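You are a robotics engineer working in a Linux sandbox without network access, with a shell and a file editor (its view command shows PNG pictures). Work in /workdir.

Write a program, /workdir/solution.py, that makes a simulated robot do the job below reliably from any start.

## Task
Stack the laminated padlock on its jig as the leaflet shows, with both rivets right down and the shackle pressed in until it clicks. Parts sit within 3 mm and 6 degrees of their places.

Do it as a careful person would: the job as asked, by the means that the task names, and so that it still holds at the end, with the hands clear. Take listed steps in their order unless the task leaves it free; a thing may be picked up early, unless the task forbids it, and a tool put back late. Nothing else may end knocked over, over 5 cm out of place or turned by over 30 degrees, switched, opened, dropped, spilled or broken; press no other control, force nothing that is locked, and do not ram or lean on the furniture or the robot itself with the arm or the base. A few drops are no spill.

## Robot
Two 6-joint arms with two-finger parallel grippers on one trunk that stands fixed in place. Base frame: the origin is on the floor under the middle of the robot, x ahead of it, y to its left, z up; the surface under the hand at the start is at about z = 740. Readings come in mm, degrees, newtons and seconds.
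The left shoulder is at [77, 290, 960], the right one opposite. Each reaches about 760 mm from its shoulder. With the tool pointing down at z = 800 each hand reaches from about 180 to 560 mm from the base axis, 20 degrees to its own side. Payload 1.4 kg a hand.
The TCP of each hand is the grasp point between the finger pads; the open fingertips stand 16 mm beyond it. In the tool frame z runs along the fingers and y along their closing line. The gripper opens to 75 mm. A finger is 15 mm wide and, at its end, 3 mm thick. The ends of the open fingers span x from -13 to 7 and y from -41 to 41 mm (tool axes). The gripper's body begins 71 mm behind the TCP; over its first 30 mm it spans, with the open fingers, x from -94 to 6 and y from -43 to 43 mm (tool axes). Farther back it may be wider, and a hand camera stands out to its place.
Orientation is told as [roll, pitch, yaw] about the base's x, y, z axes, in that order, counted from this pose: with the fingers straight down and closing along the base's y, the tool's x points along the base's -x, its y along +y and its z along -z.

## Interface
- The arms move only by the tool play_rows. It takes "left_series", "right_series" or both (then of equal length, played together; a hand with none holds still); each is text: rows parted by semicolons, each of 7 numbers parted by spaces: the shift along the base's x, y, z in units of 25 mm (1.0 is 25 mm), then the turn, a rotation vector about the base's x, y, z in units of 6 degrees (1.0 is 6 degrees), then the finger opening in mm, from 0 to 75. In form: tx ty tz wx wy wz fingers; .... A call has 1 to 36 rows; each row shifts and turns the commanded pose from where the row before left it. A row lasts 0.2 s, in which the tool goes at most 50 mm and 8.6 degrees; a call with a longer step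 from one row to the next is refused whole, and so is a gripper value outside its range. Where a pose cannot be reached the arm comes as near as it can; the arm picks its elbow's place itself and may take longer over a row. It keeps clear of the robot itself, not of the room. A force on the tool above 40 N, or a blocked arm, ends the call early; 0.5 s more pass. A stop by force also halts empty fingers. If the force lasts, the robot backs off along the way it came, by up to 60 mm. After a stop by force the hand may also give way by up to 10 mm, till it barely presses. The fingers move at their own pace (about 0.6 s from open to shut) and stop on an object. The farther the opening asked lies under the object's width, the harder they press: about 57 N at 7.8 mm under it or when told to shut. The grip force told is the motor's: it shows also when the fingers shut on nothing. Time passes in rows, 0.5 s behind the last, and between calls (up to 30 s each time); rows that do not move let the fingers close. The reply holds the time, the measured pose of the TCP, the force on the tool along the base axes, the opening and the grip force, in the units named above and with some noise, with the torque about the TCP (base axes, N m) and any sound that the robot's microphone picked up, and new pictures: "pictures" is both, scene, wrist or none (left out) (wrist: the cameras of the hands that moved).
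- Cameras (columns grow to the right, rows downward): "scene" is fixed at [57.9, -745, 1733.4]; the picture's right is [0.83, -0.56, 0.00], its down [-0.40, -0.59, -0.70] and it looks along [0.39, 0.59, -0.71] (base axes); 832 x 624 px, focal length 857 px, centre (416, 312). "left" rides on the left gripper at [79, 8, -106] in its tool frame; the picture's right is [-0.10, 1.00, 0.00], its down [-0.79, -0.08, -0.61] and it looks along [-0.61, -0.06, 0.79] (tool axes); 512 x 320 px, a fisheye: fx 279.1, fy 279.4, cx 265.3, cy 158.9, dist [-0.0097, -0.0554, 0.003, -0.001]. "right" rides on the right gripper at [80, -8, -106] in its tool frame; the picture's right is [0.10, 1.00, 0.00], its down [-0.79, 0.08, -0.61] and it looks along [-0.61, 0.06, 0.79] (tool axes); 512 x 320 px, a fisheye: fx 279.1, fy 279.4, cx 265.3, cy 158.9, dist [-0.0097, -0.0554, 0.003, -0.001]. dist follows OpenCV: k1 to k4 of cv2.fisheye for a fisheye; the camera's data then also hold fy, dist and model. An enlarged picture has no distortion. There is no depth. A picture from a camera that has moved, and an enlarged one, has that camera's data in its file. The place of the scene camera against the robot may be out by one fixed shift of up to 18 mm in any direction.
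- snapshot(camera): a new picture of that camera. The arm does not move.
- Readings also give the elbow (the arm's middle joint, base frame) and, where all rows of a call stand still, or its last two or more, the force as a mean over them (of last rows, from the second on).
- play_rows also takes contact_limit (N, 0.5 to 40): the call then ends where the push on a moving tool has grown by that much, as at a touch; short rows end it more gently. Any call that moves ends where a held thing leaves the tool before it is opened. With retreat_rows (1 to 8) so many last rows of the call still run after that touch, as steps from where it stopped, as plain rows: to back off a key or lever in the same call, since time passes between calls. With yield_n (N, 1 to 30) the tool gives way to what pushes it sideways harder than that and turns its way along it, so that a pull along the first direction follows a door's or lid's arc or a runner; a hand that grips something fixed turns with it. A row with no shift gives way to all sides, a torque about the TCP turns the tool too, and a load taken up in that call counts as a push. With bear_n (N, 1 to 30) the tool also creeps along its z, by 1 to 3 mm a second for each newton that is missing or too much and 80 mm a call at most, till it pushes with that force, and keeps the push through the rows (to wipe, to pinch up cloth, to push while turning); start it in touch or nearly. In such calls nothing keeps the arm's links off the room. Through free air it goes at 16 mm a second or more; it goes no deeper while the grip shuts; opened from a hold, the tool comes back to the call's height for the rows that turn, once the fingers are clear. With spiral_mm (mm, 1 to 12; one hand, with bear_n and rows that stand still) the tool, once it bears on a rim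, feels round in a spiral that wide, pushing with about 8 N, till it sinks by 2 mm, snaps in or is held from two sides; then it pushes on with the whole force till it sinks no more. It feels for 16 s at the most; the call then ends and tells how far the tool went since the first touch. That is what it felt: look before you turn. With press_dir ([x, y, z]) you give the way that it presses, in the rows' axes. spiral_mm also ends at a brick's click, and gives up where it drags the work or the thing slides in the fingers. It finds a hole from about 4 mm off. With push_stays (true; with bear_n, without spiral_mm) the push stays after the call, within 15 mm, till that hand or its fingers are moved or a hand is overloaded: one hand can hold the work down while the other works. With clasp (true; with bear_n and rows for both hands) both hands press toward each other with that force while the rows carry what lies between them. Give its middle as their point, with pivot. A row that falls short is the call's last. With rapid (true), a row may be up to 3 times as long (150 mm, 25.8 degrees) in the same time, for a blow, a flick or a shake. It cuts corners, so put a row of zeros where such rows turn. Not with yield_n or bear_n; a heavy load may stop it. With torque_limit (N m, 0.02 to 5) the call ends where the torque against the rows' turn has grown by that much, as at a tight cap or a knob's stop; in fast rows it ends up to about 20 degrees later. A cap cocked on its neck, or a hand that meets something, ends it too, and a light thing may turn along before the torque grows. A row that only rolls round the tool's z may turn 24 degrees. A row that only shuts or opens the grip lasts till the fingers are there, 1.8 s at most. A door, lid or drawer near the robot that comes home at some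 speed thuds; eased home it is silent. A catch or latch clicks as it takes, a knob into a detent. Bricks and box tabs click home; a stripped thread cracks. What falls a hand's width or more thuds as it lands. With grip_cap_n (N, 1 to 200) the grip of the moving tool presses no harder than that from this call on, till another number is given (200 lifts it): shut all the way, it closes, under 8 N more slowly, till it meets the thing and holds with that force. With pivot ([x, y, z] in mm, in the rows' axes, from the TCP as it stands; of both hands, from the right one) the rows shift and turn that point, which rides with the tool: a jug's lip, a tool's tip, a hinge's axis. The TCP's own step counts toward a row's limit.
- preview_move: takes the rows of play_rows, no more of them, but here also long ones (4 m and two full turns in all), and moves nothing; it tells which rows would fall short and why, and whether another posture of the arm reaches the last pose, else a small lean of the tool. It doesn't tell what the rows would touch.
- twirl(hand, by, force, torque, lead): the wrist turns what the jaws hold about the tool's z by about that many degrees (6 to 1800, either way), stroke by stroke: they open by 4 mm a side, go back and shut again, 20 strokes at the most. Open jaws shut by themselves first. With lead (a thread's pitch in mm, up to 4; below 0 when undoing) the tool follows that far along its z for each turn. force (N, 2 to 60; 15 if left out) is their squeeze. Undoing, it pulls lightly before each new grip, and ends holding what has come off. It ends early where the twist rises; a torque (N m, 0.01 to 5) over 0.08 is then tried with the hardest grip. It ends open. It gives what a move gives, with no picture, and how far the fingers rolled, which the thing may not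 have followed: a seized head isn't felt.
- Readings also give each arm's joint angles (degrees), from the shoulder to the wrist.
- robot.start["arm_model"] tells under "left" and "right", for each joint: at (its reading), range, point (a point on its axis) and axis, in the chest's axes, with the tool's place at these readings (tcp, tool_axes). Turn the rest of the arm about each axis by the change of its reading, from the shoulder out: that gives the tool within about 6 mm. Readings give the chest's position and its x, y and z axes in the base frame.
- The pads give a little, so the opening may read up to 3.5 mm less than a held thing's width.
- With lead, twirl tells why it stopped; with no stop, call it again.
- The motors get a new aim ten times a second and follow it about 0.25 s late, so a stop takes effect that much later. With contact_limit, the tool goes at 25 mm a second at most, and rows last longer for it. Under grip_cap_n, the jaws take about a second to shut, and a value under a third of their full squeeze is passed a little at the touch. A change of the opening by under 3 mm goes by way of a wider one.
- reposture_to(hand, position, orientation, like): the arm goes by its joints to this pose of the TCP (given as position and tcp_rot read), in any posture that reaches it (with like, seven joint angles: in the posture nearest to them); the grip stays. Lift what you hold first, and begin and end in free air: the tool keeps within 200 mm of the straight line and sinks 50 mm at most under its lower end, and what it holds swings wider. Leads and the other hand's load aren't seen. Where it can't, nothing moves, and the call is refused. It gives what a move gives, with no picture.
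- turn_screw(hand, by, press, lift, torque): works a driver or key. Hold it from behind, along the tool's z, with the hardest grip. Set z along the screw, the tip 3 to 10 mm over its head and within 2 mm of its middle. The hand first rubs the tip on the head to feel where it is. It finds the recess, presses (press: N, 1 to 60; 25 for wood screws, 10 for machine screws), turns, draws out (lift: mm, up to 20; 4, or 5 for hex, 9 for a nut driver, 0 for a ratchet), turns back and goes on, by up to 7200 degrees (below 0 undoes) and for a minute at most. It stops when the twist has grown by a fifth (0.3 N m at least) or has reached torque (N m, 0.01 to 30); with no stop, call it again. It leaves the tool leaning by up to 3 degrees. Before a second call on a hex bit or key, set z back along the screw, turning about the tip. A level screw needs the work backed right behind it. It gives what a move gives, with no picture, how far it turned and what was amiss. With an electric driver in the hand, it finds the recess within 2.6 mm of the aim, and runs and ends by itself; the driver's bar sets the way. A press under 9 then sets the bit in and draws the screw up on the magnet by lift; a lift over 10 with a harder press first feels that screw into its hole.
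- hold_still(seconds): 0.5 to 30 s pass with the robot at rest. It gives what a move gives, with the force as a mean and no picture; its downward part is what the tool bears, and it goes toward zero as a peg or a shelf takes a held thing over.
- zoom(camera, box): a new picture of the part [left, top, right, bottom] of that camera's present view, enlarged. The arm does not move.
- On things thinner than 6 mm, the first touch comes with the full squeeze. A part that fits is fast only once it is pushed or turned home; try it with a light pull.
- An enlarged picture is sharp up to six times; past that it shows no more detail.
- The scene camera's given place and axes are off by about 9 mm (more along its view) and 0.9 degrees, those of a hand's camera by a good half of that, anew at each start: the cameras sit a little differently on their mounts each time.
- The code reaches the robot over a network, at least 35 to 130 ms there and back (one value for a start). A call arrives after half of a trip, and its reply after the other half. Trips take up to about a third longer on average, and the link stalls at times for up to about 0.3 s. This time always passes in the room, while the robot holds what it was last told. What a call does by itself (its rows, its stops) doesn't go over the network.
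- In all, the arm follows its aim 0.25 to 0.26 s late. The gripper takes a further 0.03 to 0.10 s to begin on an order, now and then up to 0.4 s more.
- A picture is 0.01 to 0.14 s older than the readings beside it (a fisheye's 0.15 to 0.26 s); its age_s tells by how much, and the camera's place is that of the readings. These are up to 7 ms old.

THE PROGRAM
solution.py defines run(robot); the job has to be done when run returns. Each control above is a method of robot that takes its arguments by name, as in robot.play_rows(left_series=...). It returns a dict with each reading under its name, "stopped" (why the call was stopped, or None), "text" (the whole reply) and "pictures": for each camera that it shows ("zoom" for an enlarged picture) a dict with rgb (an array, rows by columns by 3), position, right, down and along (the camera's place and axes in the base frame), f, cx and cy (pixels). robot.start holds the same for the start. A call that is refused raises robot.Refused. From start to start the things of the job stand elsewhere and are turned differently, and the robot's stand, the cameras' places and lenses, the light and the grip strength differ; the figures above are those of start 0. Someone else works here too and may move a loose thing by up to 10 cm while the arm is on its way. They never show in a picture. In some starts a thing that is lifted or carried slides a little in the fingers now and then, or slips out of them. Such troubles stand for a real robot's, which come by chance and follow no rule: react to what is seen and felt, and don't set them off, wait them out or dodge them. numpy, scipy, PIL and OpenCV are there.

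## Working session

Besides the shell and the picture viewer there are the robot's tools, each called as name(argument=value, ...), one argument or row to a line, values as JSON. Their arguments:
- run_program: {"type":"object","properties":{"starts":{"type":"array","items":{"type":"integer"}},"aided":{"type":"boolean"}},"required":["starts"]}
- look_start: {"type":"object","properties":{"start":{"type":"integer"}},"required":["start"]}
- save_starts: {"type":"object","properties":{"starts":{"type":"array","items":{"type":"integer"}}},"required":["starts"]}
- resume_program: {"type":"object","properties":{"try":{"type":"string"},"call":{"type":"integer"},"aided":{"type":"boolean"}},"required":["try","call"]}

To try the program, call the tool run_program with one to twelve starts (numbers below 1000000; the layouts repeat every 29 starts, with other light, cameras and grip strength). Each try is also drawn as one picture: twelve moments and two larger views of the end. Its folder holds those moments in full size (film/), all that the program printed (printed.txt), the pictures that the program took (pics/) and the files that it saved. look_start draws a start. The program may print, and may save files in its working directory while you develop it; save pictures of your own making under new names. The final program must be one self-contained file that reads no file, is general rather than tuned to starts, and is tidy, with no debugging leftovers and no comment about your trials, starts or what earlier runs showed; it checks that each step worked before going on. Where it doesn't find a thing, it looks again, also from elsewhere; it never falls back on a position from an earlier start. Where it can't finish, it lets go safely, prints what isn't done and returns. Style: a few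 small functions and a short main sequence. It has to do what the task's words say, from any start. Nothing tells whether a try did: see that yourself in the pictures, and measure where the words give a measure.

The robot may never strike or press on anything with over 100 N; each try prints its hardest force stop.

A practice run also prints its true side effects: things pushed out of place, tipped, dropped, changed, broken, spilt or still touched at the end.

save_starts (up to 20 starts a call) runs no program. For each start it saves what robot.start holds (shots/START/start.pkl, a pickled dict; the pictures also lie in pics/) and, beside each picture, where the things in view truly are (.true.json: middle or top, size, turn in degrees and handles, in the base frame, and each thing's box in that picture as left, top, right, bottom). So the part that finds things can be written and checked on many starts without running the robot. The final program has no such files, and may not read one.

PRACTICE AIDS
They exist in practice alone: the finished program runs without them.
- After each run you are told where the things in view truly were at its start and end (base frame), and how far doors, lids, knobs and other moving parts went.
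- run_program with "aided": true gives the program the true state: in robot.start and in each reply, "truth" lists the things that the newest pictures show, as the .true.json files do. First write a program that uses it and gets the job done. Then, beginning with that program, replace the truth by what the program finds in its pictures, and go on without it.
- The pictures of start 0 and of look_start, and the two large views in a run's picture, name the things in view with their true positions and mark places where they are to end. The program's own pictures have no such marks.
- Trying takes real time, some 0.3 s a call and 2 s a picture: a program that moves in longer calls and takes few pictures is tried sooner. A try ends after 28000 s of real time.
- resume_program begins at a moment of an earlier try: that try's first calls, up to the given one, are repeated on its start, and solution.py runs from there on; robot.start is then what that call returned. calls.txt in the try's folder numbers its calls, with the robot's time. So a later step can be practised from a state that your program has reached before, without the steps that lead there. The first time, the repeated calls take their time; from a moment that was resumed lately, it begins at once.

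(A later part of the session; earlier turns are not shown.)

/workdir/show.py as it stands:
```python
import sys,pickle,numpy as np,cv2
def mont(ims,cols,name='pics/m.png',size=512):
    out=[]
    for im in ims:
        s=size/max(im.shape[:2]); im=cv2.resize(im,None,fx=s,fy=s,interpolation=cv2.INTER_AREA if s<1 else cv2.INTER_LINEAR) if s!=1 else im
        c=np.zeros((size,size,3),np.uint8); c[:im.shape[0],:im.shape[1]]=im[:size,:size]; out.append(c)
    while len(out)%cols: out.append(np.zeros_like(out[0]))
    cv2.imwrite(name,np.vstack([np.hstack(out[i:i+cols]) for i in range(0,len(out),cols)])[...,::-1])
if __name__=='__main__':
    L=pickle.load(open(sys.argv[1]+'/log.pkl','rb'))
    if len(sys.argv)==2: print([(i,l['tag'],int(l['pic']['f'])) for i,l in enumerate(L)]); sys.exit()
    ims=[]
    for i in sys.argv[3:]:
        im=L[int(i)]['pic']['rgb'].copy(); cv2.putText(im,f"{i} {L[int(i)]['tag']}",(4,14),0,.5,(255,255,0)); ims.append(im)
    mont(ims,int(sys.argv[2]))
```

```bash
cd /workdir && cat dev/p3_shapes.py dev/p4_hand.py
```

```text
# ---------------------------------------------------------------- what things look like
# A shape is a function that gives the edge samples which can be seen from a point, all in the thing's own axes.

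def joined(*shapes):
    return lambda eye: np.vstack([shape(eye) if callable(shape) else shape for shape in shapes])


def placed(shape, T):
    def edges(eye):
        rows = shape(apply(inv(T), eye))
        return np.c_[apply(T, rows[:, :3]), rows[:, 3:6] @ T[:3, :3].T, rows[:, 6]]
    return edges


def behind(shape, solids, margin=-.4):
    def edges(eye):
        rows = shape(eye)
        for solid in solids:
            rows = rows[~solid.hides(eye, rows[:, :3], margin)]
        return rows
    return edges


def front(edges):
    return lambda eye: edges[facing(edges, eye)]


def back(edges):
    return lambda eye: edges[~facing(edges, eye)]


def block(outline, z0, z1, step=2.):
    return joined(loop(outline, z1, step), front(loop(outline, z0, step)))


def shaft(r, at, z0, z1, n=10):
    return lambda eye: rod(upright(at, z0, z1, n), r, eye)


def taper(tip, r, height, at=(0, 0)):
    """The contour of a rod's lower end, which narrows from radius r to tip over that height."""
    cone = -np.arctan2(r - tip, height)
    share = np.tile(np.r_[np.zeros(6), .25, .5, .75, np.ones(4)], 2)
    slope = np.tile(np.tan(np.r_[np.linspace(-1.13, cone, 6), [cone] * 3, np.linspace(cone, 0, 4)]), 2)
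    radius, z = tip + (r - tip) * share, height * share

    def edges(eye):
        to = eye[:2] - at
        cosine = (radius - slope * (eye[2] - z)) / norm(to)
        angle = np.arctan2(to[1], to[0]) + np.repeat([1, -1], 13) * np.arccos(np.clip(cosine, -1, 1))
        out = np.c_[np.cos(angle), np.sin(angle)]
        P = np.c_[out * radius[:, None] + at, z]
        return np.c_[P, unit(np.cross(np.c_[out, slope], eye - P)), np.full(26, .6)][np.abs(cosine) < 1]
    return edges


def can(r, at, z0, z1):
    return joined(ring(r, at, z1, 20), front(ring(r, at, z0, 20)), shaft(r, at, z0 + 1, z1 - 1, 8))


def fingers(opening):
    def one(side):
        def line(a, b, n):
            a, b = [np.array([x, side * (opening / 2 + y), z]) for x, y, z in (a, b)]
            return lines(a, b, norm(b - a) / n)
        return np.vstack([line((6, 2.99, 14.5), (6.2, 7.52, -11.4), 16), line((6.2, 7.52, -11.4), (6.5, 19.3, -40), 20),
                          line((6, 1.1, 16), (6, 2.1, 16), 3), line((4, 0, 15.8), (-4.5, 0, 15.8), 5),
                          line((-5.9, 0, 15.8), (-29.2, 0, -15), 24)])
    return joined(one(1), one(-1))


def finger_sections(opening, side):
    """Corners of the cuts through a finger, from its tip to the gripper's body."""
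    cuts = [(16, -5.9, 3), (-12, -27, 7.6), (-41, -55, 19.6), (-64, -94, 27)]
    return np.array([[(x, side * (opening / 2 + y), z) for x in (6.2, far) for y in (0, thick)] for z, far, thick in cuts])


def gripper_solids(opening):
    cuts = [finger_sections(opening, side) for side in (1, -1)]
    return [Solid(np.vstack(cut[k:k + 2])) for cut in cuts for k in range(3)] + [prism(rectangle(50, 45, at=(-44, 0)), -101, -64)]


def gripper_cloud(opening):
    """Points all over the fingers, the gripper's body and its camera."""
    points = [lifted(rectangle(22, 30, at=(79, 0)), -84), lifted(rectangle(50, 45, at=(-44, 0)), -64)]
    for side in (1, -1):
        cuts = finger_sections(opening, side)
        rails = np.vstack([np.linspace(a, b, 10) for a, b in zip(cuts, cuts[1:])])
        points.append(np.linspace(rails[:, :2], rails[:, 2:], 7).reshape(-1, 3))
    return np.vstack(points)


class Thing:
    """Something of known shape and colour, its y along its long side. T is its pose, stacked its shape on top of the stack."""

    def __init__(self, name, shape, solids, outline, top, colour):
        self.name, self.shape, self.solids, self.colour = name, shape, solids, np.log(np.add(colour, 25.))
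        self.outline, self.top, self.T, self.stacked = outline, top, None, shape
        self.width, self.length = np.ptp(outline, axis=0)
        self.round = self.length < self.width + .1

    def bodies(self):
        return [solid.at(self.T) for solid in self.solids]

    def corners(self, T=None):
        return apply(self.T if T is None else T, np.vstack([solid.corners for solid in self.solids]))

    def border(self):
        """Points just inside and just outside its top face."""
        rim = loop(self.outline, self.top, self.width / 4)
        out = np.cross(rim[:, 3:6], [0, 0, 1]) * np.clip(self.width / 14, 2, 7)
        return rim[:, :3] - out, rim[:, :3] + out


def board(name, hx, hy, thickness, colour, shapes=(), solids=()):
    outline = rectangle(hx, hy)
    screws = [ring(3.5, at, .9, 12) for at in rectangle(hx - 6.8, hy - 6.8)]
    thing = Thing(name, joined(block(outline, -thickness, 0, 3.), *screws, *shapes),
                  [prism(outline, -thickness, 0), *solids], outline, 0, colour)
    thing.level = TABLE + thickness
    return thing


def make_jig():
    pedestal, pins = rectangle(15, 36), [(9.5, 25), (-9.5, -25)]
    shapes = [block(pedestal, 0, PEDESTAL), loop(rectangle(4.6, 31.3, at=(33.5, 0)), 0), *[shaft(2, at, 10, 38, 12) for at in pins]]
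    return board('jig', 43.8, 57.8, 9.1, (85, 100, 115), shapes,
                 [prism(pedestal, 0, PEDESTAL), *[prism(disc(2, at, 6), 0, PIN_TIPS) for at in pins]])


def make_plate_tray():
    risers = [rectangle(10, 26.5, at=(x, y)) for x in (-64, 0, 64) for y in (-48, 48)]
    return board('plate tray', 97, 89, 6.4, WOOD, [], [prism(riser, 0, RISER) for riser in risers])


def make_parts_tray():
    blocks = [(rectangle(5.2, 8, at=(-49.5, 0)), 0, 9.6), (rectangle(9.9, 28, at=SHACKLE_STAND), 0, 22.1)]
    return board('parts tray', 80, 75, 6.5, WOOD, [block(*b) for b in blocks] + [can(6.24, at, 0, 14.3) for at in RIVET_STANDS],
                 [prism(*b) for b in blocks] + [prism(disc(6.24, at), 0, 14.3) for at in RIVET_STANDS])


def make_plate(name, colour, *holes):
    outline = rectangle(16.5, 32, 7)
    layers = [front(loop(outline, z, 4., .3)) for z in (5 / 3, 10 / 3)]
    holes = joined(*[ring(2.43, at, 5, 12) for at in rectangle(9.5, 25)], *holes)
    plate = Thing(name, joined(block(outline, 0, 5), *layers, holes), [prism(outline, 0, 5)], outline, 5, colour)
    plate.stacked = joined(back(loop(outline, 5)), holes)
    return plate


def make_plates():
    legs = [ring(5.27, (0, y), 5, 20) for y in (-17, 17)]
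    half = np.array([(7.5, 12.1), (5.3, 12.1), (5.3, 18), (2.6, 22.3), (-2.6, 22.3), (-5.3, 18), (-5.3, 12.1), (-7.5, 12.1)])
    return [make_plate('keyhole plate', (50, 105, 195), ring(5.33, (0, 0), 5, 20)),
            *[make_plate('core plate', (160, 162, 170), ring(8.45, (0, 0), 5, 28), *legs) for _ in range(3)],
            make_plate('latch plate', (165, 135, 40), loop(np.vstack([half, -half]), 5)),
            make_plate('shackle plate', (55, 54, 58), *legs)]


def make_cylinder():
    shape = joined(shaft(7.9, (0, 0), 2, 13), front(ring(7.39, (0, 0), .27, 28)), back(ring(7.38, (0, 0), 15, 28)),
                   ring(2.03, (0, 0), 19.72, 12), shaft(2.48, (0, 0), 16, 19, 3), front(ring(2.48, (0, 0), 15, 12)))
    return Thing('lock cylinder', shape, [prism(disc(7.9), .5, 14.5), prism(disc(2.4, n=8), 14.5, 19.7)], disc(7.9), 15, (185, 140, 35))


def make_bar():
    outline = rectangle(6.94, 11.55, 2.75)
    return Thing('locking bar', joined(block(outline, 0, 4.3, 1.2), ring(3.2, (0, 0), 4.3)), [prism(outline, 0, 4.3)], outline, 4.3, (175, 100, 45))


def make_rivet():
    shape = joined(ring(3.08, (0, 0), 34, 14), front(ring(4.11, (0, 0), 30.62, 18)), shaft(1.92, (0, 0), 3, 28, 16), taper(.4, 1.92, 2.2))
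    return Thing('rivet', shape, [prism(disc(4.1, n=8), 30.6, 33), prism(disc(1.9, n=8), 0, 30.6)], disc(4.1), 34, STEEL)


def make_shackle():
    bow = np.array([(0, 17 * np.cos(a), 42.9 + 17 * np.sin(a)) for a in np.linspace(0, np.pi, 25)])
    axis = np.vstack([upright((0, 17), 3, 41, 20), bow, upright((0, -17), 41, 3, 20)])
    ball = 4.7 * np.vstack([np.eye(3), -np.eye(3), unit(np.array(list(itertools.product((-1, 1), repeat=3))))])
    knots = np.vstack([(0, 17, 4.7), bow[::6], (0, -17, 4.7)])
    solids = [Solid(np.vstack([a + ball, b + ball])) for a, b in zip(knots, knots[1:])]
    shape = joined(lambda eye: rod(axis, 4.71, eye), *[taper(3.7, 4.71, 1.8, (0, y)) for y in (-17, 17)])
    return Thing('shackle', shape, solids, rectangle(4.7, 21.7), 60, STEEL)


# ---------------------------------------------------------------- the arms

class Hand:
    """One arm. The motors tell the pose read, which is off by error; aim is the pose last commanded.

    part is what the fingers hold, hold its pose in the tool's axes, and taken that pose as it was gripped."""

    def __init__(self, robot, side):
        self.robot, self.side, self.model = robot, side, robot.start['arm_model'][side]
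        self.lens, self.sign = robot.start['pictures'][side], 1 if side == 'left' else -1
        self.grip, self.part, self.hold, self.taken, self.heard = 75, None, None, None, ''
        self.error, self.sag, self.skew, self.twist, self.fixes = np.zeros(6), np.zeros(6), pose(), 0, []
        self.note(robot.start)
        self.aim = self.located_at = self.read
        self.mount = inv(self.read) @ camera_of(self.lens)

    @property
    def T(self):
        return moved(self.read, self.error_at(self.read))

    def error_at(self, read):
        """The error last found, carried over to another place: the room may be turned by twist against the arm."""
        x, y = read[:2, 3] - self.located_at[:2, 3]
        return self.error + [-self.twist * y, self.twist * x, 0, 0, 0, 0]

    def reading_at(self, T):
        return moved(T, -self.error_at(moved(T, -self.error)))

    def note(self, reply):
        self.reply, self.opening = reply, reply[self.side + '_opening']
        self.joints = np.array(reply[self.side + '_joint angles'], float)
        self.read = pose(reply[self.side + '_position'], turn('xyz', reply[self.side + '_tcp_rot']) @ DOWN)
        self.heard += str(reply.get('heard', ''))
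        self.carry()

    def carry(self):
        if self.part:
            self.part.T = self.T @ self.hold

    def chain(self, joints):
        """The tool's pose at these joint angles, and its Jacobian in mm and degrees."""
        model, T, axes = self.model, pose(self.reply['chest position']), []
        for i in JOINTS:
            axis, point = unit(np.array(model['axis'][i], float)), np.array(model['point'][i], float)
            axes.append((T[:3, :3] @ axis, apply(T, point)))
            R = Rot.from_rotvec(axis * (joints[i] - model['at'][i]), degrees=True).as_matrix()
            T = T @ pose(point - R @ point, R)
        T = T @ pose(model['tcp'], Rot.from_matrix(np.transpose(model['tool_axes'])).as_matrix())
        return T, np.array([[*np.radians(np.cross(axis, T[:3, 3] - point)), *axis] for axis, point in axes]).T

    def reaches(self, goal, bend=40.):
        """Whether the arm gets there with its joints off their limits and its elbow bent by at least bend."""
        goal, joints = self.reading_at(goal), np.array(self.model['at'], float)
        low, high = (np.array(self.model['range'], float) + [4, -4])[JOINTS].T
        low[2] = bend
        for _ in range(25):
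            T, J = self.chain(joints)
            if norm(offset(T, goal)) < .2:
                return True
            joints[JOINTS] = np.clip(joints[JOINTS] + np.clip(np.linalg.solve(J, offset(T, goal)), -20, 20), low, high)
        return False

    def play(self, poses, **options):
        rows = []
        for T in poses:
            rows.append(' '.join(f'{v:.5f}' for v in [*offset(self.aim, T) / ROW_UNITS, self.grip]))
            self.aim = T
        self.note(self.robot.play_rows(**{self.side + '_series': ';'.join(rows)}, **options))
        log('  play', self.side[0], len(rows), 'read-aim', offset(self.aim, self.read), 'F', np.array(self.reply[self.side + '_wrist_force']), 'open', self.opening, self.reply['stopped'] or '', sound(self.reply))  #D
        if self.reply['stopped'] or norm(offset(self.aim, self.read)[:3]) > 40:
            self.aim = self.read
            raise Trouble(f"the {self.side} arm was stopped ({self.reply['stopped']})")

    def path(self, corners, pace):
        """Poses a row apart on straight lines through the corners."""
        poses = [self.aim]
        for corner in corners:
            start, step = poses[-1], offset(poses[-1], corner)
            n = int(max(norm(step[:3]) / pace, norm(step[3:]) / 5)) + 1
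            poses += [moved(start, step * (k + 1) / n) for k in range(n)]
        return poses[1:] + poses[-1:]

    def aim_for(self, goal, start):
        """The command that brings the tool from start to goal against its joints' sag and friction."""
        J = self.chain(self.joints)[1]
        way = np.linalg.solve(J, offset(start, goal))
        return moved(self.reading_at(goal), J @ (self.sag + .8 * FRICTION * np.tanh(way / SLACK)))

    def go(self, *goals, pace=25.):
        poses = self.path([self.aim_for(goal, start) for start, goal in zip((self.T, *goals), goals)], pace)
        for k in range(0, len(poses), 36):
            self.play(poses[k:k + 36])

    def miss(self, goal):
        return norm(offset(self.T, goal) * WEIGHTS)

    def settle(self, goal, within, rounds=5):
        """Moves to a goal nearby and corrects till the readings are within so many mm of it.

        The last corrections fall mostly to the wrist, which sticks less than shoulder and elbow."""
        wanted = None
        for k in range(rounds):
            if self.miss(goal) < within:
                break
            J = self.chain(self.joints)[1]
            if wanted is not None:
                self.sag = np.clip(self.sag + .3 * np.linalg.solve(J, offset(self.T, wanted)), -FRICTION / 2, FRICTION / 2)
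            A = J * WEIGHTS[:, None]
            way = np.linalg.solve(A.T @ A + np.diag(STICKY / (1 + self.miss(goal) ** 2 / 4)), A.T @ (offset(self.T, goal) * WEIGHTS))
            wanted = moved(self.T, J @ way)
            self.go(wanted, pace=12.)
        log(' settle', k, offset(goal, self.T), 'sag', self.sag)  #D

    def fingers_to(self, opening):
        self.grip = opening
        self.play([self.aim] * 3)

    def shift(self, step, about):
        """Adds a step, made about that pose, to the command."""
        self.play([moved(about, step) @ inv(about) @ self.aim] * 2)

    def box_for(self, points):
        """The part of the fisheye picture that holds these points of the room."""
        points = apply(inv(self.T @ self.skew @ self.mount), points)
        radial = norm(points[:, :2], axis=1, keepdims=True) + 1e-9
        angle = np.arctan2(radial, points[:, 2:])
        bent = angle * np.polyval([*self.lens['dist'][::-1], 1], angle ** 2)
        uv = np.clip(self.lens['f'] * bent * points[:, :2] / radial + [self.lens['cx'], self.lens['cy']], 0, [512, 320])
        middle, half = (uv.min(0) + uv.max(0)) / 2, np.maximum(np.ptp(uv, axis=0) / 2, 40)
        return [int(v) for v in np.r_[np.maximum(middle - half, 0), np.minimum(middle + half, [512, 320])]]

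    def look(self, points):
        """An enlarged view of these points of the room."""
        view = View(self.robot.zoom(camera=self.side, box=self.box_for(points))['pictures']['zoom'])
        self.read = moved(self.read, np.r_[view.T[:3, 3] - (self.read @ self.mount)[:3, 3], 0, 0, 0])
        self.carry()
        view.T = self.T @ self.skew @ inv(self.read) @ view.T
        return view.past([solid.at(self.T) for solid in gripper_solids(self.opening)], 1.)

    def calibrate(self):
        """Finds how the camera sits on the gripper from a view of the open fingers."""
        for _ in range(3):
            view = self.look(apply(self.T, [(6, y, z) for y in (-65, 65) for z in (-30, 30)]))
            view.blockers = []
            T, quality = seek([view], fingers(75), self.T, [7, 7, 7, .35, .35, .35], 8)
            show(view, [(fingers(75), T)], 'self %.2f' % quality, between(self.T, T))  #D
            if quality > .55:
                self.skew = inv(T) @ self.T @ self.skew
                return
            self.go(moved(self.T, np.array([10, 25 * self.sign, -10, 0, 0, 0])))
        raise Trouble(f'the {self.side} camera does not show its fingers')

    def correct(self, view, seen, true):
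        """Takes in that what the view shows at the pose seen is at the pose true."""
        self.error, self.located_at = offset(self.read, true @ inv(seen) @ self.T), self.read
        self.fixes.append([*self.read[:2, 3], *self.error[:2]])
        x, y, dx, dy = (self.fixes - np.mean(self.fixes, 0)).T
        self.twist = (x @ dy - y @ dx) / (x @ x + y @ y + 2500)
        view.T = true @ inv(seen) @ view.T
        self.carry()
```

```bash
cd /workdir && cat dev/p5_spot.py dev/p6_bench.py
```

```text
# ---------------------------------------------------------------- finding things

def bodies_of(things):
    return [body for thing in things for body in thing.bodies()]


def box_about(p, hx, hy):
    return lifted(rectangle(hx, hy, at=p[:2]), p[2])


def colour_matches(view, thing, level, middle, reach):
    """Level poses within reach of middle at which the thing's top face stands out by its colour."""
    pitch = np.clip(thing.width / 14, 1.5, 3)
    n = 2 * int(reach / pitch) + 1
    grid = np.stack(np.meshgrid(*[(np.arange(n) - n // 2) * pitch] * 2), -1).reshape(-1, 2) + middle[:2]
    P = lifted(grid, level + thing.top)
    shade = view.sample(view.pixels(P).reshape(n, n, 2)) - thing.colour
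    grey = shade.mean(2, keepdims=True)
    unlike = ((shade - grey) ** 2).sum(2) / (.12 + .2 * thing.colour.std()) ** 2 + (grey[..., 0] / .45) ** 2
    plan = np.float32(np.where(view.sees(P).reshape(n, n), np.exp(-.5 * unlike), .15))
    yaws, maps = [0] if thing.round else np.arange(-85, 91, 5), []
    for yaw in yaws:
        shifts = np.round(np.array(thing.border()) @ turn('z', yaw).T / pitch).astype(int)
        pad = np.abs(shifts).max()
        padded = np.pad(plan, pad, constant_values=.15)
        inside, outside = [sum(padded[pad + y:, pad + x:][:n, :n] for x, y, _ in shift) / len(shift) for shift in shifts]
        maps.append(inside - outside)
    best, response = np.argmax(maps, 0), np.max(maps, 0)
    return [(response.flat[k], pose([*grid[k], level], turn('z', yaws[best.flat[k]]))) for k in peaks(response, 6)]


def rests(thing, T, solids):
    """Whether something bears the thing at T, and nothing else is in its place."""
    under, within = apply(T, [(0, 0, -1.5)]), apply(T, lifted(.5 * thing.outline, 2.5))
    borne = under[0, 2] < TABLE or any(solid.gap(under)[0] < 2 for solid in solids)
    return borne and all(solid.gap(within).min() > 0 for solid in solids)


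def best_fit(view, thing, starts, give):
    return max([seek([view], thing.shape, T, give, 2) for T in starts] or [(None, 0)], key=lambda found: found[1])


class Bench:
    """The two hands and all that is known about the things before them."""

    def __init__(self, robot):
        self.left, self.right = Hand(robot, 'left'), Hand(robot, 'right')
        self.jig, self.plate_tray, self.parts_tray = make_jig(), make_plate_tray(), make_parts_tray()
        self.plates = make_plates()
        self.smalls = [make_rivet(), make_rivet(), make_shackle(), make_cylinder(), make_bar()]
        self.stands = dict(zip(self.smalls, [*RIVET_STANDS, SHACKLE_STAND]))
        self.stack, self.things = [], [self.jig, self.plate_tray, self.parts_tray, *self.plates, *self.smalls]

    def known(self, but=None):
        return [thing for thing in self.things if thing.T is not None and thing is not but]

    def near(self, point, reach, but=None):
        return [thing for thing in self.known(but) if norm(thing.T[:2, 3] - point[:2]) < reach + thing.length * .6]

    def lookouts(self, hand, x, y):
        """Takes the hand from one lookout over that place to the next."""
        for dx, dy, lean in ((0, 0, 15), (0, 60, 15), (0, -60, 20), (-70, 0, 10), (40, 0, 30)):
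            goal = tool_at((np.clip(x - 91, 330, 460) + dx, y + dy * hand.sign, 950), 0, lean)
            if hand.reaches(goal, 25):
                self.travel(hand, goal)
                yield np.array([x, y + dy * hand.sign, TABLE])

    def find_board(self, hand, view, board, middle):
        """Finds a board anywhere in the view and sets the hand's error by it."""
        starts = [T for _, T in colour_matches(view, board, board.level, middle, 230)[:3]]
        T, quality = best_fit(view, board, starts, [6, 6, 10, 3, 3, 3])
        show(view, [(board.shape, T)], f'{board.name} {quality:.2f}', between(pose(), T))  #D
        if quality < SURE:
            return False
        if board.T is None:
            board.T = pose([*T[:2, 3], board.level], turn('z', yaw_of(T)))
        hand.correct(view, T, board.T)
        return True

    def find_part(self, view, part, middle, reach):
        """Finds a part in its stand, or lying within reach of middle."""
        solids = bodies_of(self.near(middle, reach, part))
        if part in self.stands:
            starts, give = [self.parts_tray.T @ pose([*self.stands[part], 0])], [1, 1, .5, 2.5, 2.5, 0 if part.round else 2]
        else:
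            levels = (TABLE, self.parts_tray.level, self.parts_tray.level + RISER)
            matches = [m for level in levels for m in colour_matches(view, part, level, middle, reach) if rests(part, m[1], solids)]
            matches.sort(key=lambda match: -match[0])
            starts = [T for response, T in matches[:4] if response > .5 * matches[0][0]]
            give = [5, 5, .1, 0, 0, 0] if part.round else [2, 2, .1, 0, 0, 5]
        view = view.past(solids, -.8)
        T, quality = best_fit(view, part, starts, give)
        if starts and quality < SURE and not part.round:
            T, quality = best_fit(view, part, starts, [3, 3, 3, 15, 15, 10])
        show(view, [(part.shape, T)] if starts else [], f'{part.name} {quality:.2f}', between(pose(), T) if starts else '', len(starts), truth(part, T))  #D
        if quality > FAIR:
            part.T = T
        return quality > FAIR

    def survey(self, hand, tray, parts):
        """Finds the jig, a tray and the parts that belong on it."""
        for middle in self.lookouts(hand, 515, 90 * hand.sign - 40):
            view = hand.look(box_about(middle, 120, 190))
            if self.find_board(hand, view, self.jig, middle) & self.find_board(hand, view, tray, middle):
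                view = hand.look(box_about(tray.T[:3, 3], tray.width / 2 + 10, tray.length / 2 + 10))
                self.locate(hand, view, [tray])
                if all([self.find_part(view, part, tray.T[:3, 3], 150) for part in parts if part.T is None]):
                    return
        raise Trouble('not found: ' + ', '.join(thing.name for thing in (self.jig, tray, *parts) if thing.T is None))

    def search(self, hand, part):
        """Finds a part anew that is no longer where it was."""
        last = np.r_[part.T[:2, 3], TABLE]
        for _ in self.lookouts(hand, *last[:2]):
            view = hand.look(box_about(last, 120, 120))
            self.locate(hand, view, self.near(last, 120, part))
            if self.find_part(view, part, last, 130):
                return
        raise Trouble(f'the {part.name} is not found')

    def locate(self, hand, view, things, cover=None):
        """Sets the hand's error by known things in the view; cover may hide some of them."""
        tool, doubt = hand.T, 1.2 + min(norm(offset(hand.located_at, hand.read) * [1, 1, 1, 3, 3, 3]) / 25, 5)
        buried = [thing for thing in self.stack if thing in self.plates][:-1]
        shapes = [placed(thing.stacked if thing in self.stack else thing.shape, thing.T) for thing in things if thing not in buried]
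        shape = behind(joined(np.zeros((0, 7)), *shapes), bodies_of(things))
        edges = placed(shape, inv(tool))(apply(inv(tool), view.T[:3, 3]))
        clear = view.past(cover.bodies(), 1.5) if cover else view
        T, quality = seek([clear], lambda eye: edges, tool, doubt * np.array([1, 1, 1, .3, .3, .3]))
        if quality < SURE:
            far, better = seek([clear], lambda eye: edges, tool, (doubt + 4) * np.array([1, 1, 1, .3, .3, .3]), 8)
            T, quality = (far, better) if better > quality + .05 else (T, quality)
        DRAWN.append((lambda eye: edges, T, copy.copy(clear))); log(' locate %.2f doubt %.1f' % (quality, doubt), offset(T, tool), 'twist %.3f' % hand.twist)  #D
        if quality > FAIR:
            hand.correct(view, T, tool)
        return quality > FAIR

    def refit(self, view, part, shape, T, tight, loose):
        """The part's pose near T, and whether it is far off; it takes a clearly better fit to believe that."""
        view = view.past(bodies_of(self.near(T[:3, 3], 60, part)), -.4)
        spin = [1, 1, 1, 1, 1, not part.round]
        close, quality = seek([view], shape, T, np.multiply(tight, spin), 1)
        far, better = seek([view], shape, T, np.multiply(loose, spin))
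        log(' refit', part.name, '%.2f' % quality, between(T, close), '%.2f' % better, between(T, far))  #D
        DRAWN.append((shape, far if better > quality + .06 else close, copy.copy(view)))  #D
        if max(quality, better - .06) < FAIR - .07 * part.round:
            raise Trouble(f'the {part.name} is not seen where it should be')
        return (far, True) if better > quality + .06 else (close, False)

    def watch_part(self, hand, part):
        """Looks at a loose part; renews the hand's error and the part's pose."""
        view = hand.look(np.vstack([part.corners(), box_about(part.T[:3, 3], 22, 40)]))
        self.locate(hand, view, self.near(part.T[:3, 3], 70))
        part.T, _ = self.refit(view, part, part.shape, part.T, [1, 1, .1, .2, .2, 1.5], [4, 4, 2, 5, 5, 6])

    def watch_jig(self, hand, part):
        """Looks at the stack and at a part held over it or left on it; renews the hand's error and the part's pose."""
        view = hand.look(np.vstack([part.corners(), apply(self.jig.T, box_about([0, 0, PEDESTAL], 24, 42))]))
        if hand.part:
            part.T, slid = self.refit(view, part, part.shape, hand.T @ hand.taken, [.7, .3, .7, .5, 2, .4], [4, 1, 4, 2, 10, 1.5])
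            hand.hold = inv(hand.T) @ part.T
            hand.taken = hand.hold if slid else hand.taken
        if not self.locate(hand, view, [self.jig, *self.stack], part):
            raise Trouble('the jig is not seen where it should be')
        if not hand.part:
            part.T, _ = self.refit(view, part, part.stacked, part.T, [.4, .4, .5, .3, .3, .7], [.6, .6, 4, 4, 4, 2])

    def travel(self, hand, goal):
        """Takes the hand to goal, over all that stands between."""
        start, load = hand.T, np.vstack([gripper_cloud(hand.grip)[8:], *([hand.part.corners(hand.hold)] if hand.part else [])])
        line = np.linspace(start[:3, 3], goal[:3, 3], 8)
        top = max([thing.corners()[:, 2].max() for p in line for thing in self.near(p, 60, hand.part)] + [TABLE]) + 22
        over = [moved(T, np.eye(6)[2] * max(0, top - apply(T, load)[:, 2].min())) for T in (start, goal)]
        if not all(hand.reaches(T, 20) for T in (over[1], goal)):
            raise Trouble(f'the {hand.side} arm cannot reach {goal[:3, 3].round()}')
        hand.sag /= 2
        hand.go(*[T for T, end in zip(over, (start, goal)) if T[2, 3] > end[2, 3] + 1], goal)
```

```bash
cd /workdir && cat dev/p7_work.py; cat build.sh; cat dev/dbg.py
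```

```text
# ---------------------------------------------------------------- handling the parts

def raised(T, height):
    return moved(T, np.eye(6)[2] * height)


def grasp_pose(part, yaw, lean, foot):
    """The tool's pose in the part's axes, its fingertips foot above the part's base."""
    T = tool_at((0, 0, 0), yaw, lean)
    T[:3, 3] = turn('z', yaw) @ [-6 * (1 - abs(lean) / 45), 0, foot] - apply(T, (6, 0, 16))
    return T


def plan_grasp(bench, hand, step):
    """The grasp and opening that both poses of the part allow and that keep clearest of its neighbours."""
    part, seat, plans = step.part, step.seat(), []
    solids = [prism(rectangle(2000, 2000), 0, TABLE), *bodies_of(bench.near(part.T[:3, 3], 110, part))]
    level = pose(part.T[:3, 3], part.T[:3, :3] @ turn('z', -yaw_of(part.T)))
    yaws = (0, 25, -25, 50, -50, 75, -75) if part.round else (0,)
    for yaw, lean, slack, higher in itertools.product(yaws, range(5, 50, 5), (11, 6), (0, 1.5)):
        T = level @ pose(R=turn('z', yaw)) if part.round else part.T
        grasp, opening = grasp_pose(part, 0, lean, step.foot + higher), min(part.length + slack, 75)
        cloud = apply(T @ grasp, gripper_cloud(opening))
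        under, beside = [min(solid.gap(cloud + [0, 0, up]).min() for solid in solids) for up in (0, 3.5)]
        cost = abs(lean - 20) / 10 + abs(yaw) / 25 + (11 - slack) / 5 + higher / 2 + 2 * max(0, 4 - beside) + 4 * max(0, .5 - under)
        plans.append((cost, T, grasp, opening))
    for cost, T, grasp, opening in sorted(plans, key=lambda plan: plan[0]):
        if all(hand.reaches(raised(end @ grasp, height), bend) for end in (T, seat) for height, bend in ((0, 45), (60, 35))):
            log('plan', part.name, 'cost %.1f' % cost, 'lean %.0f' % tilt_of(grasp), 'yaw %.0f' % yaw_of(T), opening, 'foot %.1f' % apply(grasp, (6, 0, 16))[2])  #D
            part.T = T
            return grasp, opening
    raise Trouble(f'the {part.name} is out of reach')


def pick(bench, hand, step):
    part = step.part
    grasp, hand.grip = plan_grasp(bench, hand, step)
    clear = part.corners()[:, 2].max() - part.T[2, 3] - step.foot
    bench.travel(hand, raised(part.T @ grasp, clear + 25))
    for height, within in ((clear + 6, 2.), (0, .7), (0, .7), (0, .7)):
        bench.watch_part(hand, part)
        if hand.miss(part.T @ grasp) < 1:
            break
        hand.settle(raised(part.T @ grasp, height), within)
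    hold = inv(hand.T) @ part.T
    hand.fingers_to(0)
    log('gripped', hand.opening, between(part.T @ grasp, hand.T))  #D
    if not -4.5 < hand.opening - part.length < 1.5:
        raise Trouble(f'the {part.name} was not gripped')
    hand.part = part
    hand.hold = hand.taken = moved(hold, np.eye(6)[1] * -hold[1, 3])


def feed(bench, hand, step, bias):
    """Lowers the part in small steps, steering it toward its seat; tells whether it went into the mouth."""
    part, free, touches = step.part, None, 0
    for k in range(30):
        if k % 2 == 0 and step.height() < step.mouth + 9:
            bench.watch_jig(hand, part)
        miss, gap = offset(part.T, step.seat()) + np.r_[bias, 0, 0, 0, 0], step.height() - step.mouth
        log(' feed', k, 'gap %.1f' % gap, miss, 'lag', offset(hand.aim, hand.read)[:3])  #D
        if gap < -step.depth or touches > 6:
            break
        if gap > 1.2 or free is None:
            free = hand.aim[2, 3] - gap
            hand.shift(np.r_[.7 * miss[:2], -np.clip(gap / 2 - norm(miss[:2]) + .7, .6, 3.5), .5 * miss[3:]], part.T)
        else:
            touches += 1
            side = unit(miss[:2]) * np.clip(1.2 * norm(miss[:2]), 0, 1.5)
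            hand.shift(np.r_[side, -np.clip(hand.aim[2, 3] - free + 10, 0, 3), 0, 0, .5 * miss[5]], part.T)
    return gap < -step.depth


def sink(bench, hand, step):
    """Takes a part that has gone in down to its seat; tells whether it got near enough to drop home."""
    for _ in range(3):
        if step.height() > step.drop + 1:
            hand.go(step.tool(hand, max(step.drop - 1, step.height() - 15)), pace=6.)
    for _ in range(4):
        if step.height() > step.drop + 1:
            hand.shift(np.r_[offset(step.part.T, step.seat())[:2], -3, 0, 0, 0], step.part.T)
    log('release at', between(step.seat(), step.part.T))  #D
    return step.height() < min(step.drop + 6, step.mouth - step.depth)


def snap(hand):
    """Presses the shackle down, harder step by step, till it clicks."""
    for _ in range(14):
        if 'snap' in hand.heard:
            break
        hand.shift(np.eye(6)[2] * -2.5, hand.T)
    return 'snap' in hand.heard


def insert(bench, hand, step):
    """Lines the part up over its seat and takes it home; where it lands on the rim, it is lifted and set on again."""
    bench.travel(hand, step.tool(hand, step.mouth + 25))
    for attempt, bias in enumerate([0] * 4 + [-.7, .7] * 3):
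        if attempt:
            hand.go(step.tool(hand, step.mouth + 22), pace=10.)
        bench.watch_jig(hand, step.part)
        hand.go(step.tool(hand, step.mouth + 13), pace=8.)
        hand.heard = ''
        if feed(bench, hand, step, (bias, 0)) and sink(bench, hand, step) and (not step.clicks or snap(hand)):
            return
    raise Trouble(f'the {step.part.name} does not go in')


def let_go(hand, opening):
    """Eases the arm, opens the fingers and draws them up."""
    hand.go(hand.T, pace=8.)
    hand.part = None
    hand.fingers_to(min(opening, 75))
    hand.go(raised(hand.T, 25), pace=8.)


def check_seat(bench, hand, step):
    step.part.T = step.seat()
    bench.watch_jig(hand, step.part)
    log('seated', between(step.seat(), step.part.T))  #D
    if step.height() > 2 or tilt_of(step.part.T) > 4 or 'pop' in hand.heard:
        raise Trouble(f'the {step.part.name} is not right down')
    step.part.T = pose([*step.part.T[:2, 3], step.seat()[2, 3]], turn('z', yaw_of(step.part.T)))
    bench.stack.append(step.part)


class Step:
    """A part and its seat: at the place at on the thing guide.

    mouth is the height over the seat at which it begins to go in, depth how far below that it is surely in,
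    drop the height from which it may be let go, and foot that of the fingertips over its base."""

    def __init__(self, part, guide, at, mouth, depth, drop, foot, clicks=False):
        self.part, self.guide, self.at, self.clicks = part, guide, at, clicks
        self.mouth, self.depth, self.drop, self.foot = mouth, depth, drop, foot

    def seat(self):
        return pose(apply(self.guide.T, self.at), turn('z', yaw_of(self.guide.T)))

    def height(self):
        return between(self.seat(), self.part.T)[2]

    def tool(self, hand, height):
        return raised(self.seat(), height) @ inv(hand.hold)


def leaflet(bench):
    plates = [Step(plate, bench.jig, (0, 0, PEDESTAL + 5 * k), PIN_TIPS - PEDESTAL - 5 * k, 2.8, 2, -1) for k, plate in enumerate(bench.plates)]
    first, second, shackle, cylinder, bar = bench.smalls
    core, latch, cover = [bench.plates[k] for k in (1, 4, 5)]
    return [*plates[:2], Step(cylinder, core, (0, 0, 0), 5, 2.5, .5, 7), *plates[2:5], Step(bar, latch, (0, 0, 0), 5, 2.2, 1.5, 1.2), plates[5],
            Step(first, cover, (-9.5, 25, -25), 30, 3.5, 2, 29), Step(second, cover, (9.5, -25, -25), 30, 3.5, 2, 29),
            Step(shackle, cover, (0, 0, -20), 25, 3.5, 1, 32, clicks=True)]


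def park(bench, hand):
    bench.travel(hand, tool_at((380, 230 * hand.sign, 900), 0, 15))


def hand_for(bench, part):
    """The hand on the part's side; the other one makes room."""
    hand, other = (bench.left, bench.right)[::1 if part.T[1, 3] > bench.jig.T[1, 3] else -1]
    if other.part:
        return other
    if abs(other.T[1, 3]) < 200:
        park(bench, other)
    return hand


def recover(bench, hand, part):
    """Backs off after trouble; a part that is not in the fingers is looked for anew."""
    hand.fingers_to(hand.grip)
    if hand.part and hand.opening > 1.5:
        hand.go(raised(hand.T, 20), pace=8.)
    else:
        let_go(hand, max(hand.opening + 8, part.length + 8))
        hand.grip = 75
        bench.search(hand, part)


def fit_part(bench, step):
    for tries_left in range(4, -1, -1):
        hand = hand_for(bench, step.part)
        try:
            if not hand.part:
                pick(bench, hand, step)
            insert(bench, hand, step)
            let_go(hand, step.part.length + 9)
            return check_seat(bench, hand, step)
        except Trouble as trouble:
            log('TROUBLE', trouble)  #D
            if not tries_left:
                raise
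            recover(bench, hand, step.part)


def prepare(bench):
    for hand in (bench.left, bench.right):
        hand.calibrate()
    for hand, tray, parts in ((bench.left, bench.plate_tray, bench.plates), (bench.right, bench.parts_tray, bench.smalls)):
        bench.survey(hand, tray, parts)
        park(bench, hand)


def run(robot):
    bench = Bench(robot)
    steps = leaflet(bench)
    prepare(bench)
    for step in steps:
        if checkpoint(bench, steps.index(step)): continue  #D
        fit_part(bench, step)
    for hand in (bench.left, bench.right):
        park(bench, hand)
#!/bin/bash
# build.sh [STOP] [RESUME]  -> development build;  build.sh final -> clean build
cd /workdir
P="dev/p0_head.py dev/p1_geom.py dev/p2_fit.py dev/p3_shapes.py dev/p4_hand.py dev/p5_spot.py dev/p6_bench.py dev/p7_work.py"
if [ "$1" = final ]; then cat $P | grep -v '#D$' > solution.py
else (cat $P dev/draw.py; echo "STOP, RESUME = ${1:-99}, '${2:-}'"; cat dev/dbg.py) > solution.py; fi
python -m py_compile solution.py && wc -l solution.py

import pickle, sys, time, traceback, os
np.set_printoptions(precision=2, suppress=True, linewidth=220, floatmode='fixed')
STATE = dict(n=0, calls=0, robot=None, first=0, truth={}); DRAWN = []; LOGF = open('log.txt', 'w'); RECORD = []; WATCH = []
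def log(*a):
    print(f"[{STATE['calls']}]", *a, file=LOGF, flush=True)
def sound(reply):
    return 'SOUND ' + str(reply['heard']) if 'heard' in reply else ''
def truth(part, T):
    c = [t for t in STATE['truth'].get('now', []) if t['name'] == part.name]
    if not c or T is None: return ''
    t = min(c, key=lambda t: norm(np.array(t['centre'][:2]) - T[:2, 3]))
    return f"TRUE {t['centre']} yaw {t['yaw']} tilt {t['tilt']} z {t['foot_top_z']}"
def show(view, items, title, *more):
    log('PIC', STATE['n'], title, *more)
    cv2.imwrite(f"v{STATE['n']:03d}.jpg", draw(view, items, f"{STATE['n']} {title}")[..., ::-1], [cv2.IMWRITE_JPEG_QUALITY, 92]); STATE['n'] += 1
def snapshot_state(bench):
    return copy.deepcopy(dict(things=[t.T for t in bench.things], stack=[bench.things.index(t) for t in bench.stack],
        hands=[{k: (bench.things.index(v) if k == 'part' and v else v) for k, v in h.__dict__.items() if k not in ('robot', 'reply', 'lens', 'model')} for h in (bench.left, bench.right)]))
def checkpoint(bench, k):
    if k < STATE['first']: return True
    if k >= STOP: raise SystemExit
    log('=== STEP', k, 'cpu %.0f' % time.process_time(), 't', bench.left.reply['t'], bench.right.reply['t']); pickle.dump((k, snapshot_state(bench), dict(STATE['robot'].start)), open(f'state{k}.pkl', 'wb'))
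def resume(bench):
    k, s, _ = pickle.load(open(RESUME, 'rb')); STATE['first'] = k
    for t, T in zip(bench.things, s['things']): t.T = T
    bench.stack = [bench.things[i] for i in s['stack']]
    for h, d in zip((bench.left, bench.right), s['hands']):
        h.__dict__.update(d); h.part = None if d['part'] is None else bench.things[d['part']]
class Spy:
    def __init__(self, robot):
        self.robot, self.start, self.Refused = robot, robot.start, robot.Refused
        if RESUME: self.start = pickle.load(open(RESUME, 'rb'))[2]
    def __getattr__(self, name):
        def call(**k):
            r = getattr(self.robot, name)(**k); STATE['calls'] += 1
            RECORD.append((name, k, {a: b for a, b in r.items() if a not in ('pictures',)}))
            if r.get('truth'): STATE['truth']['now'] = r['truth']['things'] if isinstance(r['truth'], dict) else r['truth']
            return r
        return call
real_look = Hand.look
def look(hand, points):
    STATE['view'] = real_look(hand, points); DRAWN.clear(); return STATE['view']
Hand.look = look
def watched(name):
    real = getattr(Bench, name)
    def watch(bench, hand, part):
        WATCH.append(dict(n=STATE['calls'], pic=STATE['n'], name=name, state=snapshot_state(bench), side=hand.side, part=bench.things.index(part)))
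        try: return real(bench, hand, part)
        finally:
            if name != 'search': show(STATE['view'], DRAWN, part.name, 'at', between(bench.jig.T, part.T), truth(part, part.T))
    setattr(Bench, name, watch)
for name in ('watch_part', 'watch_jig', 'search'): watched(name)
real_prepare = prepare
def prepare(bench):
    resume(bench) if RESUME else real_prepare(bench)
real_run = run
def run(robot):
    STATE['robot'] = Spy(robot)
    try: real_run(STATE['robot'])
    except SystemExit: pass
    except Exception as e:
        log(traceback.format_exc()); print(repr(e)[:200])
    pickle.dump((RECORD, {a: b for a, b in robot.start.items() if a != 'pictures'}), open('record.pkl', 'wb')); pickle.dump(WATCH, open('watch.pkl', 'wb'))
    log('END cpu %.0f' % time.process_time())
```

```bash
cd /workdir && cat lg.sh v.py rec.py lib.py; ./lg.sh 019_start13 2 3 | cut -c1-230 | head -c 6000
```

```text
#!/bin/bash
# lg.sh RUN FROMSTEP TOSTEP [grep-pattern-to-drop]
f=$(ls -d runs/$1*|head -1)/log.txt
awk -v a=$2 -v b=$3 '/=== STEP/{s=$4} s>=a&&s<=b&&s!=""' $f | grep -vE "${4:-  play}" | sed -E 's/ +/ /g; s/\[ /[/g; s/ yaw -?[0-9.]+ tilt/ tilt/; s/\.0,/,/g; s/\.0\]/]/g; s/ error \[[^]]*\]//; s/ sag \[[^]]*\]//' | cut -c1-170
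import sys,cv2,glob,numpy as np
from show import mont
run=glob.glob(f'runs/{sys.argv[1]}*')[0]; idx=[]
for a in sys.argv[3:]:
    idx+=list(range(int(a.split('-')[0]),int(a.split('-')[-1])+1))
ims=[cv2.imread(f'{run}/v{i:03d}.jpg') for i in idx]; ims=[i[...,::-1] for i in ims if i is not None]
mont(ims,int(sys.argv[2]),size=min(700,2000//int(sys.argv[2])))
import pickle,sys,glob,numpy as np
def load(run):
    return pickle.load(open(glob.glob(f'runs/{run}*')[0]+'/record.pkl','rb'))
if __name__=='__main__':
    R,S=load(sys.argv[1]); a,b=int(sys.argv[2]),int(sys.argv[3]); side=sys.argv[4]; name=sys.argv[5] if len(sys.argv)>5 else None
    for i,(n,k,r) in enumerate(R,1):
        if a<=i<=b:
            tr=r.get('truth'); tr=(tr['things'] if isinstance(tr,dict) else tr) or []
            t=[(x['centre'],x['tilt'],x['foot_top_z']) for x in tr if x['name']==name]
            print(i,n,r.get(side+'_position'),r.get(side+'_wrist_force'),r.get(side+'_opening'),r.get('heard',''),t if n=='zoom' else '')
import pickle,sys,time,glob,os
for f in ('p0_head','p1_geom','p2_fit','p3_shapes','p4_hand','p5_spot','p6_bench','p7_work'): exec(open(f'dev/{f}.py').read())
from show import mont
from replay import Fake,picture
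np.set_printoptions(precision=2,suppress=True,linewidth=200)
exec(open('dev/draw.py').read())
LOG=[False]; DRAWN=[]; SHOWN=[]
def log(*a):
    if LOG[0]: print(*a)
def show(view,items,title,*more):
    log('PIC',title,*more); SHOWN.append((view,list(items),title)); del SHOWN[:-30]
def truth(*a): return ''
def sound(r): return ''
FAKES={}
def restore(run,w):
    d=glob.glob(f'runs/{run}*')[0]
    if d not in FAKES: f=Fake(d); FAKES[d]=(f,Bench(f))
    f,b=FAKES[d]; f.n=w['n']; s=copy.deepcopy(w['state'])
    for t,T in zip(b.things,s['things']): t.T=T
    for h,dd in zip((b.left,b.right),s['hands']):
        h.__dict__.update(dd); h.part=None if dd['part'] is None else b.things[dd['part']]
    return b,getattr(b,w['side']),b.things[w['part']],f
def watches(run):
    return pickle.load(open(glob.glob(f'runs/{run}*')[0]+'/watch.pkl','rb'))
def true_things(f):
    tr=f.R[f.n-1][2].get('truth') or []
    return tr['things'] if isinstance(tr,dict) else tr
[123] === STEP 2 cpu 18 t 123.6 13.5
[124] plan lock cylinder cost 0.0 lean 20 yaw -0 26.8 foot 7.0
[126] locate 0.68 doubt 6.2 [-2.47 -5.19 -1.39 0.87 0.34 -0.04] twist 0.000
[126] refit lock cylinder 0.61 [0.13 0.05 0.00 0.00 0.01 0.00] 0.65 [0.60 0.15 -0.69 0.26 0.91 -0.00]
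[126] PIC 43 lock cylinder at [-13.42 -116.52 -2.60 0.00 0.01 3.68] TRUE [491, -164, 758] tilt 0 z [748, 768]
[127] settle 1 [0.14 -0.89 1.70 0.53 -0.14 0.10]
[128] locate 0.65 doubt 2.0 [0.49 -1.31 -0.33 0.00 0.03 -0.13] twist -0.047
[128] refit lock cylinder 0.59 [0.08 0.03 0.00 0.00 0.00 0.00] 0.60 [0.03 0.11 -0.03 0.47 0.62 0.00]
[128] PIC 44 lock cylinder at [-13.35 -116.49 -2.60 0.01 0.01 3.68] TRUE [491, -164, 758] tilt 0 z [748, 768]
[129] settle 1 [0.30 0.51 0.78 0.16 -0.21 -0.06]
[130] locate 0.63 doubt 2.0 [0.23 -0.01 0.19 0.02 -0.13 -0.04] twist -0.060
[130] refit lock cylinder 0.57 [0.05 0.01 0.00 -0.00 0.00 -0.00] 0.63 [0.51 0.18 -0.83 0.27 3.57 0.00]
[130] PIC 45 lock cylinder at [-13.29 -116.48 -2.60 0.01 0.01 3.68] TRUE [491, -164, 758] tilt 0 z [748, 768]
[131] gripped 14.3 [-0.73 0.48 -0.33 -0.14 -0.44 0.16]
[132] TROUBLE the right arm was stopped (stopped in row 11 (right hand): the held thing left the tool; the commanded pose is now the measured one)
[138] locate 0.61 doubt 6.2 [2.82 -1.06 1.61 -1.61 -0.18 0.38] twist -0.065
[138] PIC 46 lock cylinder 0.39 [404.71 -88.51 741.50 0.00 0.00 -0.00] 1 TRUE [418, -101, 748] tilt 90 z [739, 758]
[140] locate 0.64 doubt 3.5 [-2.16 2.84 0.37 0.26 0.49 0.05] twist -0.072
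[140] PIC 47 lock cylinder 0.28 [404.96 -87.65 741.50 0.00 0.00 0.00] 1 TRUE [418, -101, 748] tilt 90 z [739, 758]
[142] locate 0.61 doubt 6.0 [0.26 -4.82 -3.04 0.04 -0.82 -0.15] twist -0.073
[142] PIC 48 lock cylinder 0.38 [404.41 -88.83 741.50 -0.00 0.00 -0.00] 1 TRUE [418, -101, 748] tilt 90 z [739, 758]
[144] locate 0.64 doubt 5.1 [0.02 0.50 2.09 -0.25 -0.05 0.05] twist -0.070
[144] PIC 49 lock cylinder 0.36 [406.50 -88.32 741.50 0.00 0.00 0.00] 1 TRUE [418, -101, 748] tilt 90 z [739, 758]
[146] locate 0.59 doubt 6.2 [-0.86 3.00 -1.84 0.62 0.82 0.41] twist -0.065
[146] PIC 50 lock cylinder 0.23 [404.97 -87.68 741.50 -0.00 0.00 -0.00] 4 TRUE [418, -101, 748] tilt 90 z [739, 758]
[146] Traceback (most recent call last):
 File "solution.py", line 1035, in fit_part
 insert(bench, hand, step)
 ~~~~~~^^^^^^^^^^^^^^^^^^^
 File "solution.py", line 945, in insert
 bench.travel(hand, step.tool(hand, step.mouth + 25))
 ~~~~~~~~~~~~^^^^^^^^^^^^^^^^^^^^^^^^^^^^^^^^^^^^^^^^
 File "solution.py", line 846, in travel
 hand.go(*[T for T, end in zip(over, (start, goal)) if T[2, 3] > end[2, 3] + 1], goal)
 ~~~~~~~^^^^^^^^^^^^^^^^^^^^^^^^^^^^^^^^^^^^^^^^^^^^^^^^^^^^^^^^^^^^^^^^^^^^^^^^^^^^^^
 File "solution.py", line 599, in go
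 self.play(poses[k:k + 36])
 ~~~~~~~~~^^^^^^^^^^^^^^^^^
 File "solution.py", line 579, in play
 raise Trouble(f"the {self.side} arm was stopped ({self.reply['stopped']})")
<run_path>.Trouble: the right arm was stopped (stopped in row 11 (right hand): the held thing left the tool; the commanded pose is now the measured one)

During handling of the above exception, another exception occurred:

Traceback (most recent call last):
 File "solution.py", line 1133, in run
 try: real_run(STATE['robot'])
 ~~~~~~~~^^^^^^^^^^^^^^^^
 File "solution.py", line 1059, in run
 fit_part(bench, step)
 ~~~~~~~~^^^^^^^^^^^^^
 File "solution.py", line 1042, in fit_part
 recover(bench, hand, step.part)
 ~~~~~~~^^^^^^^^^^^^^^^^^^^^^^^^
 File "solution.py", line 1026, in recover
 bench.search(hand, part)
 ~~~~~~~~~~~~^^^^^^^^^^^^
 File "solution.py", line 1122, in watch
 try: return real(bench, hand, part)
 ~~~~^^^^^^^^^^^^^^^^^^^
 File "solution.py", line 788, in search
 raise Trouble(f'the {part.name} is not found')
<run_path>.Trouble: the lock cylinder is not found

[146] END cpu 22
```

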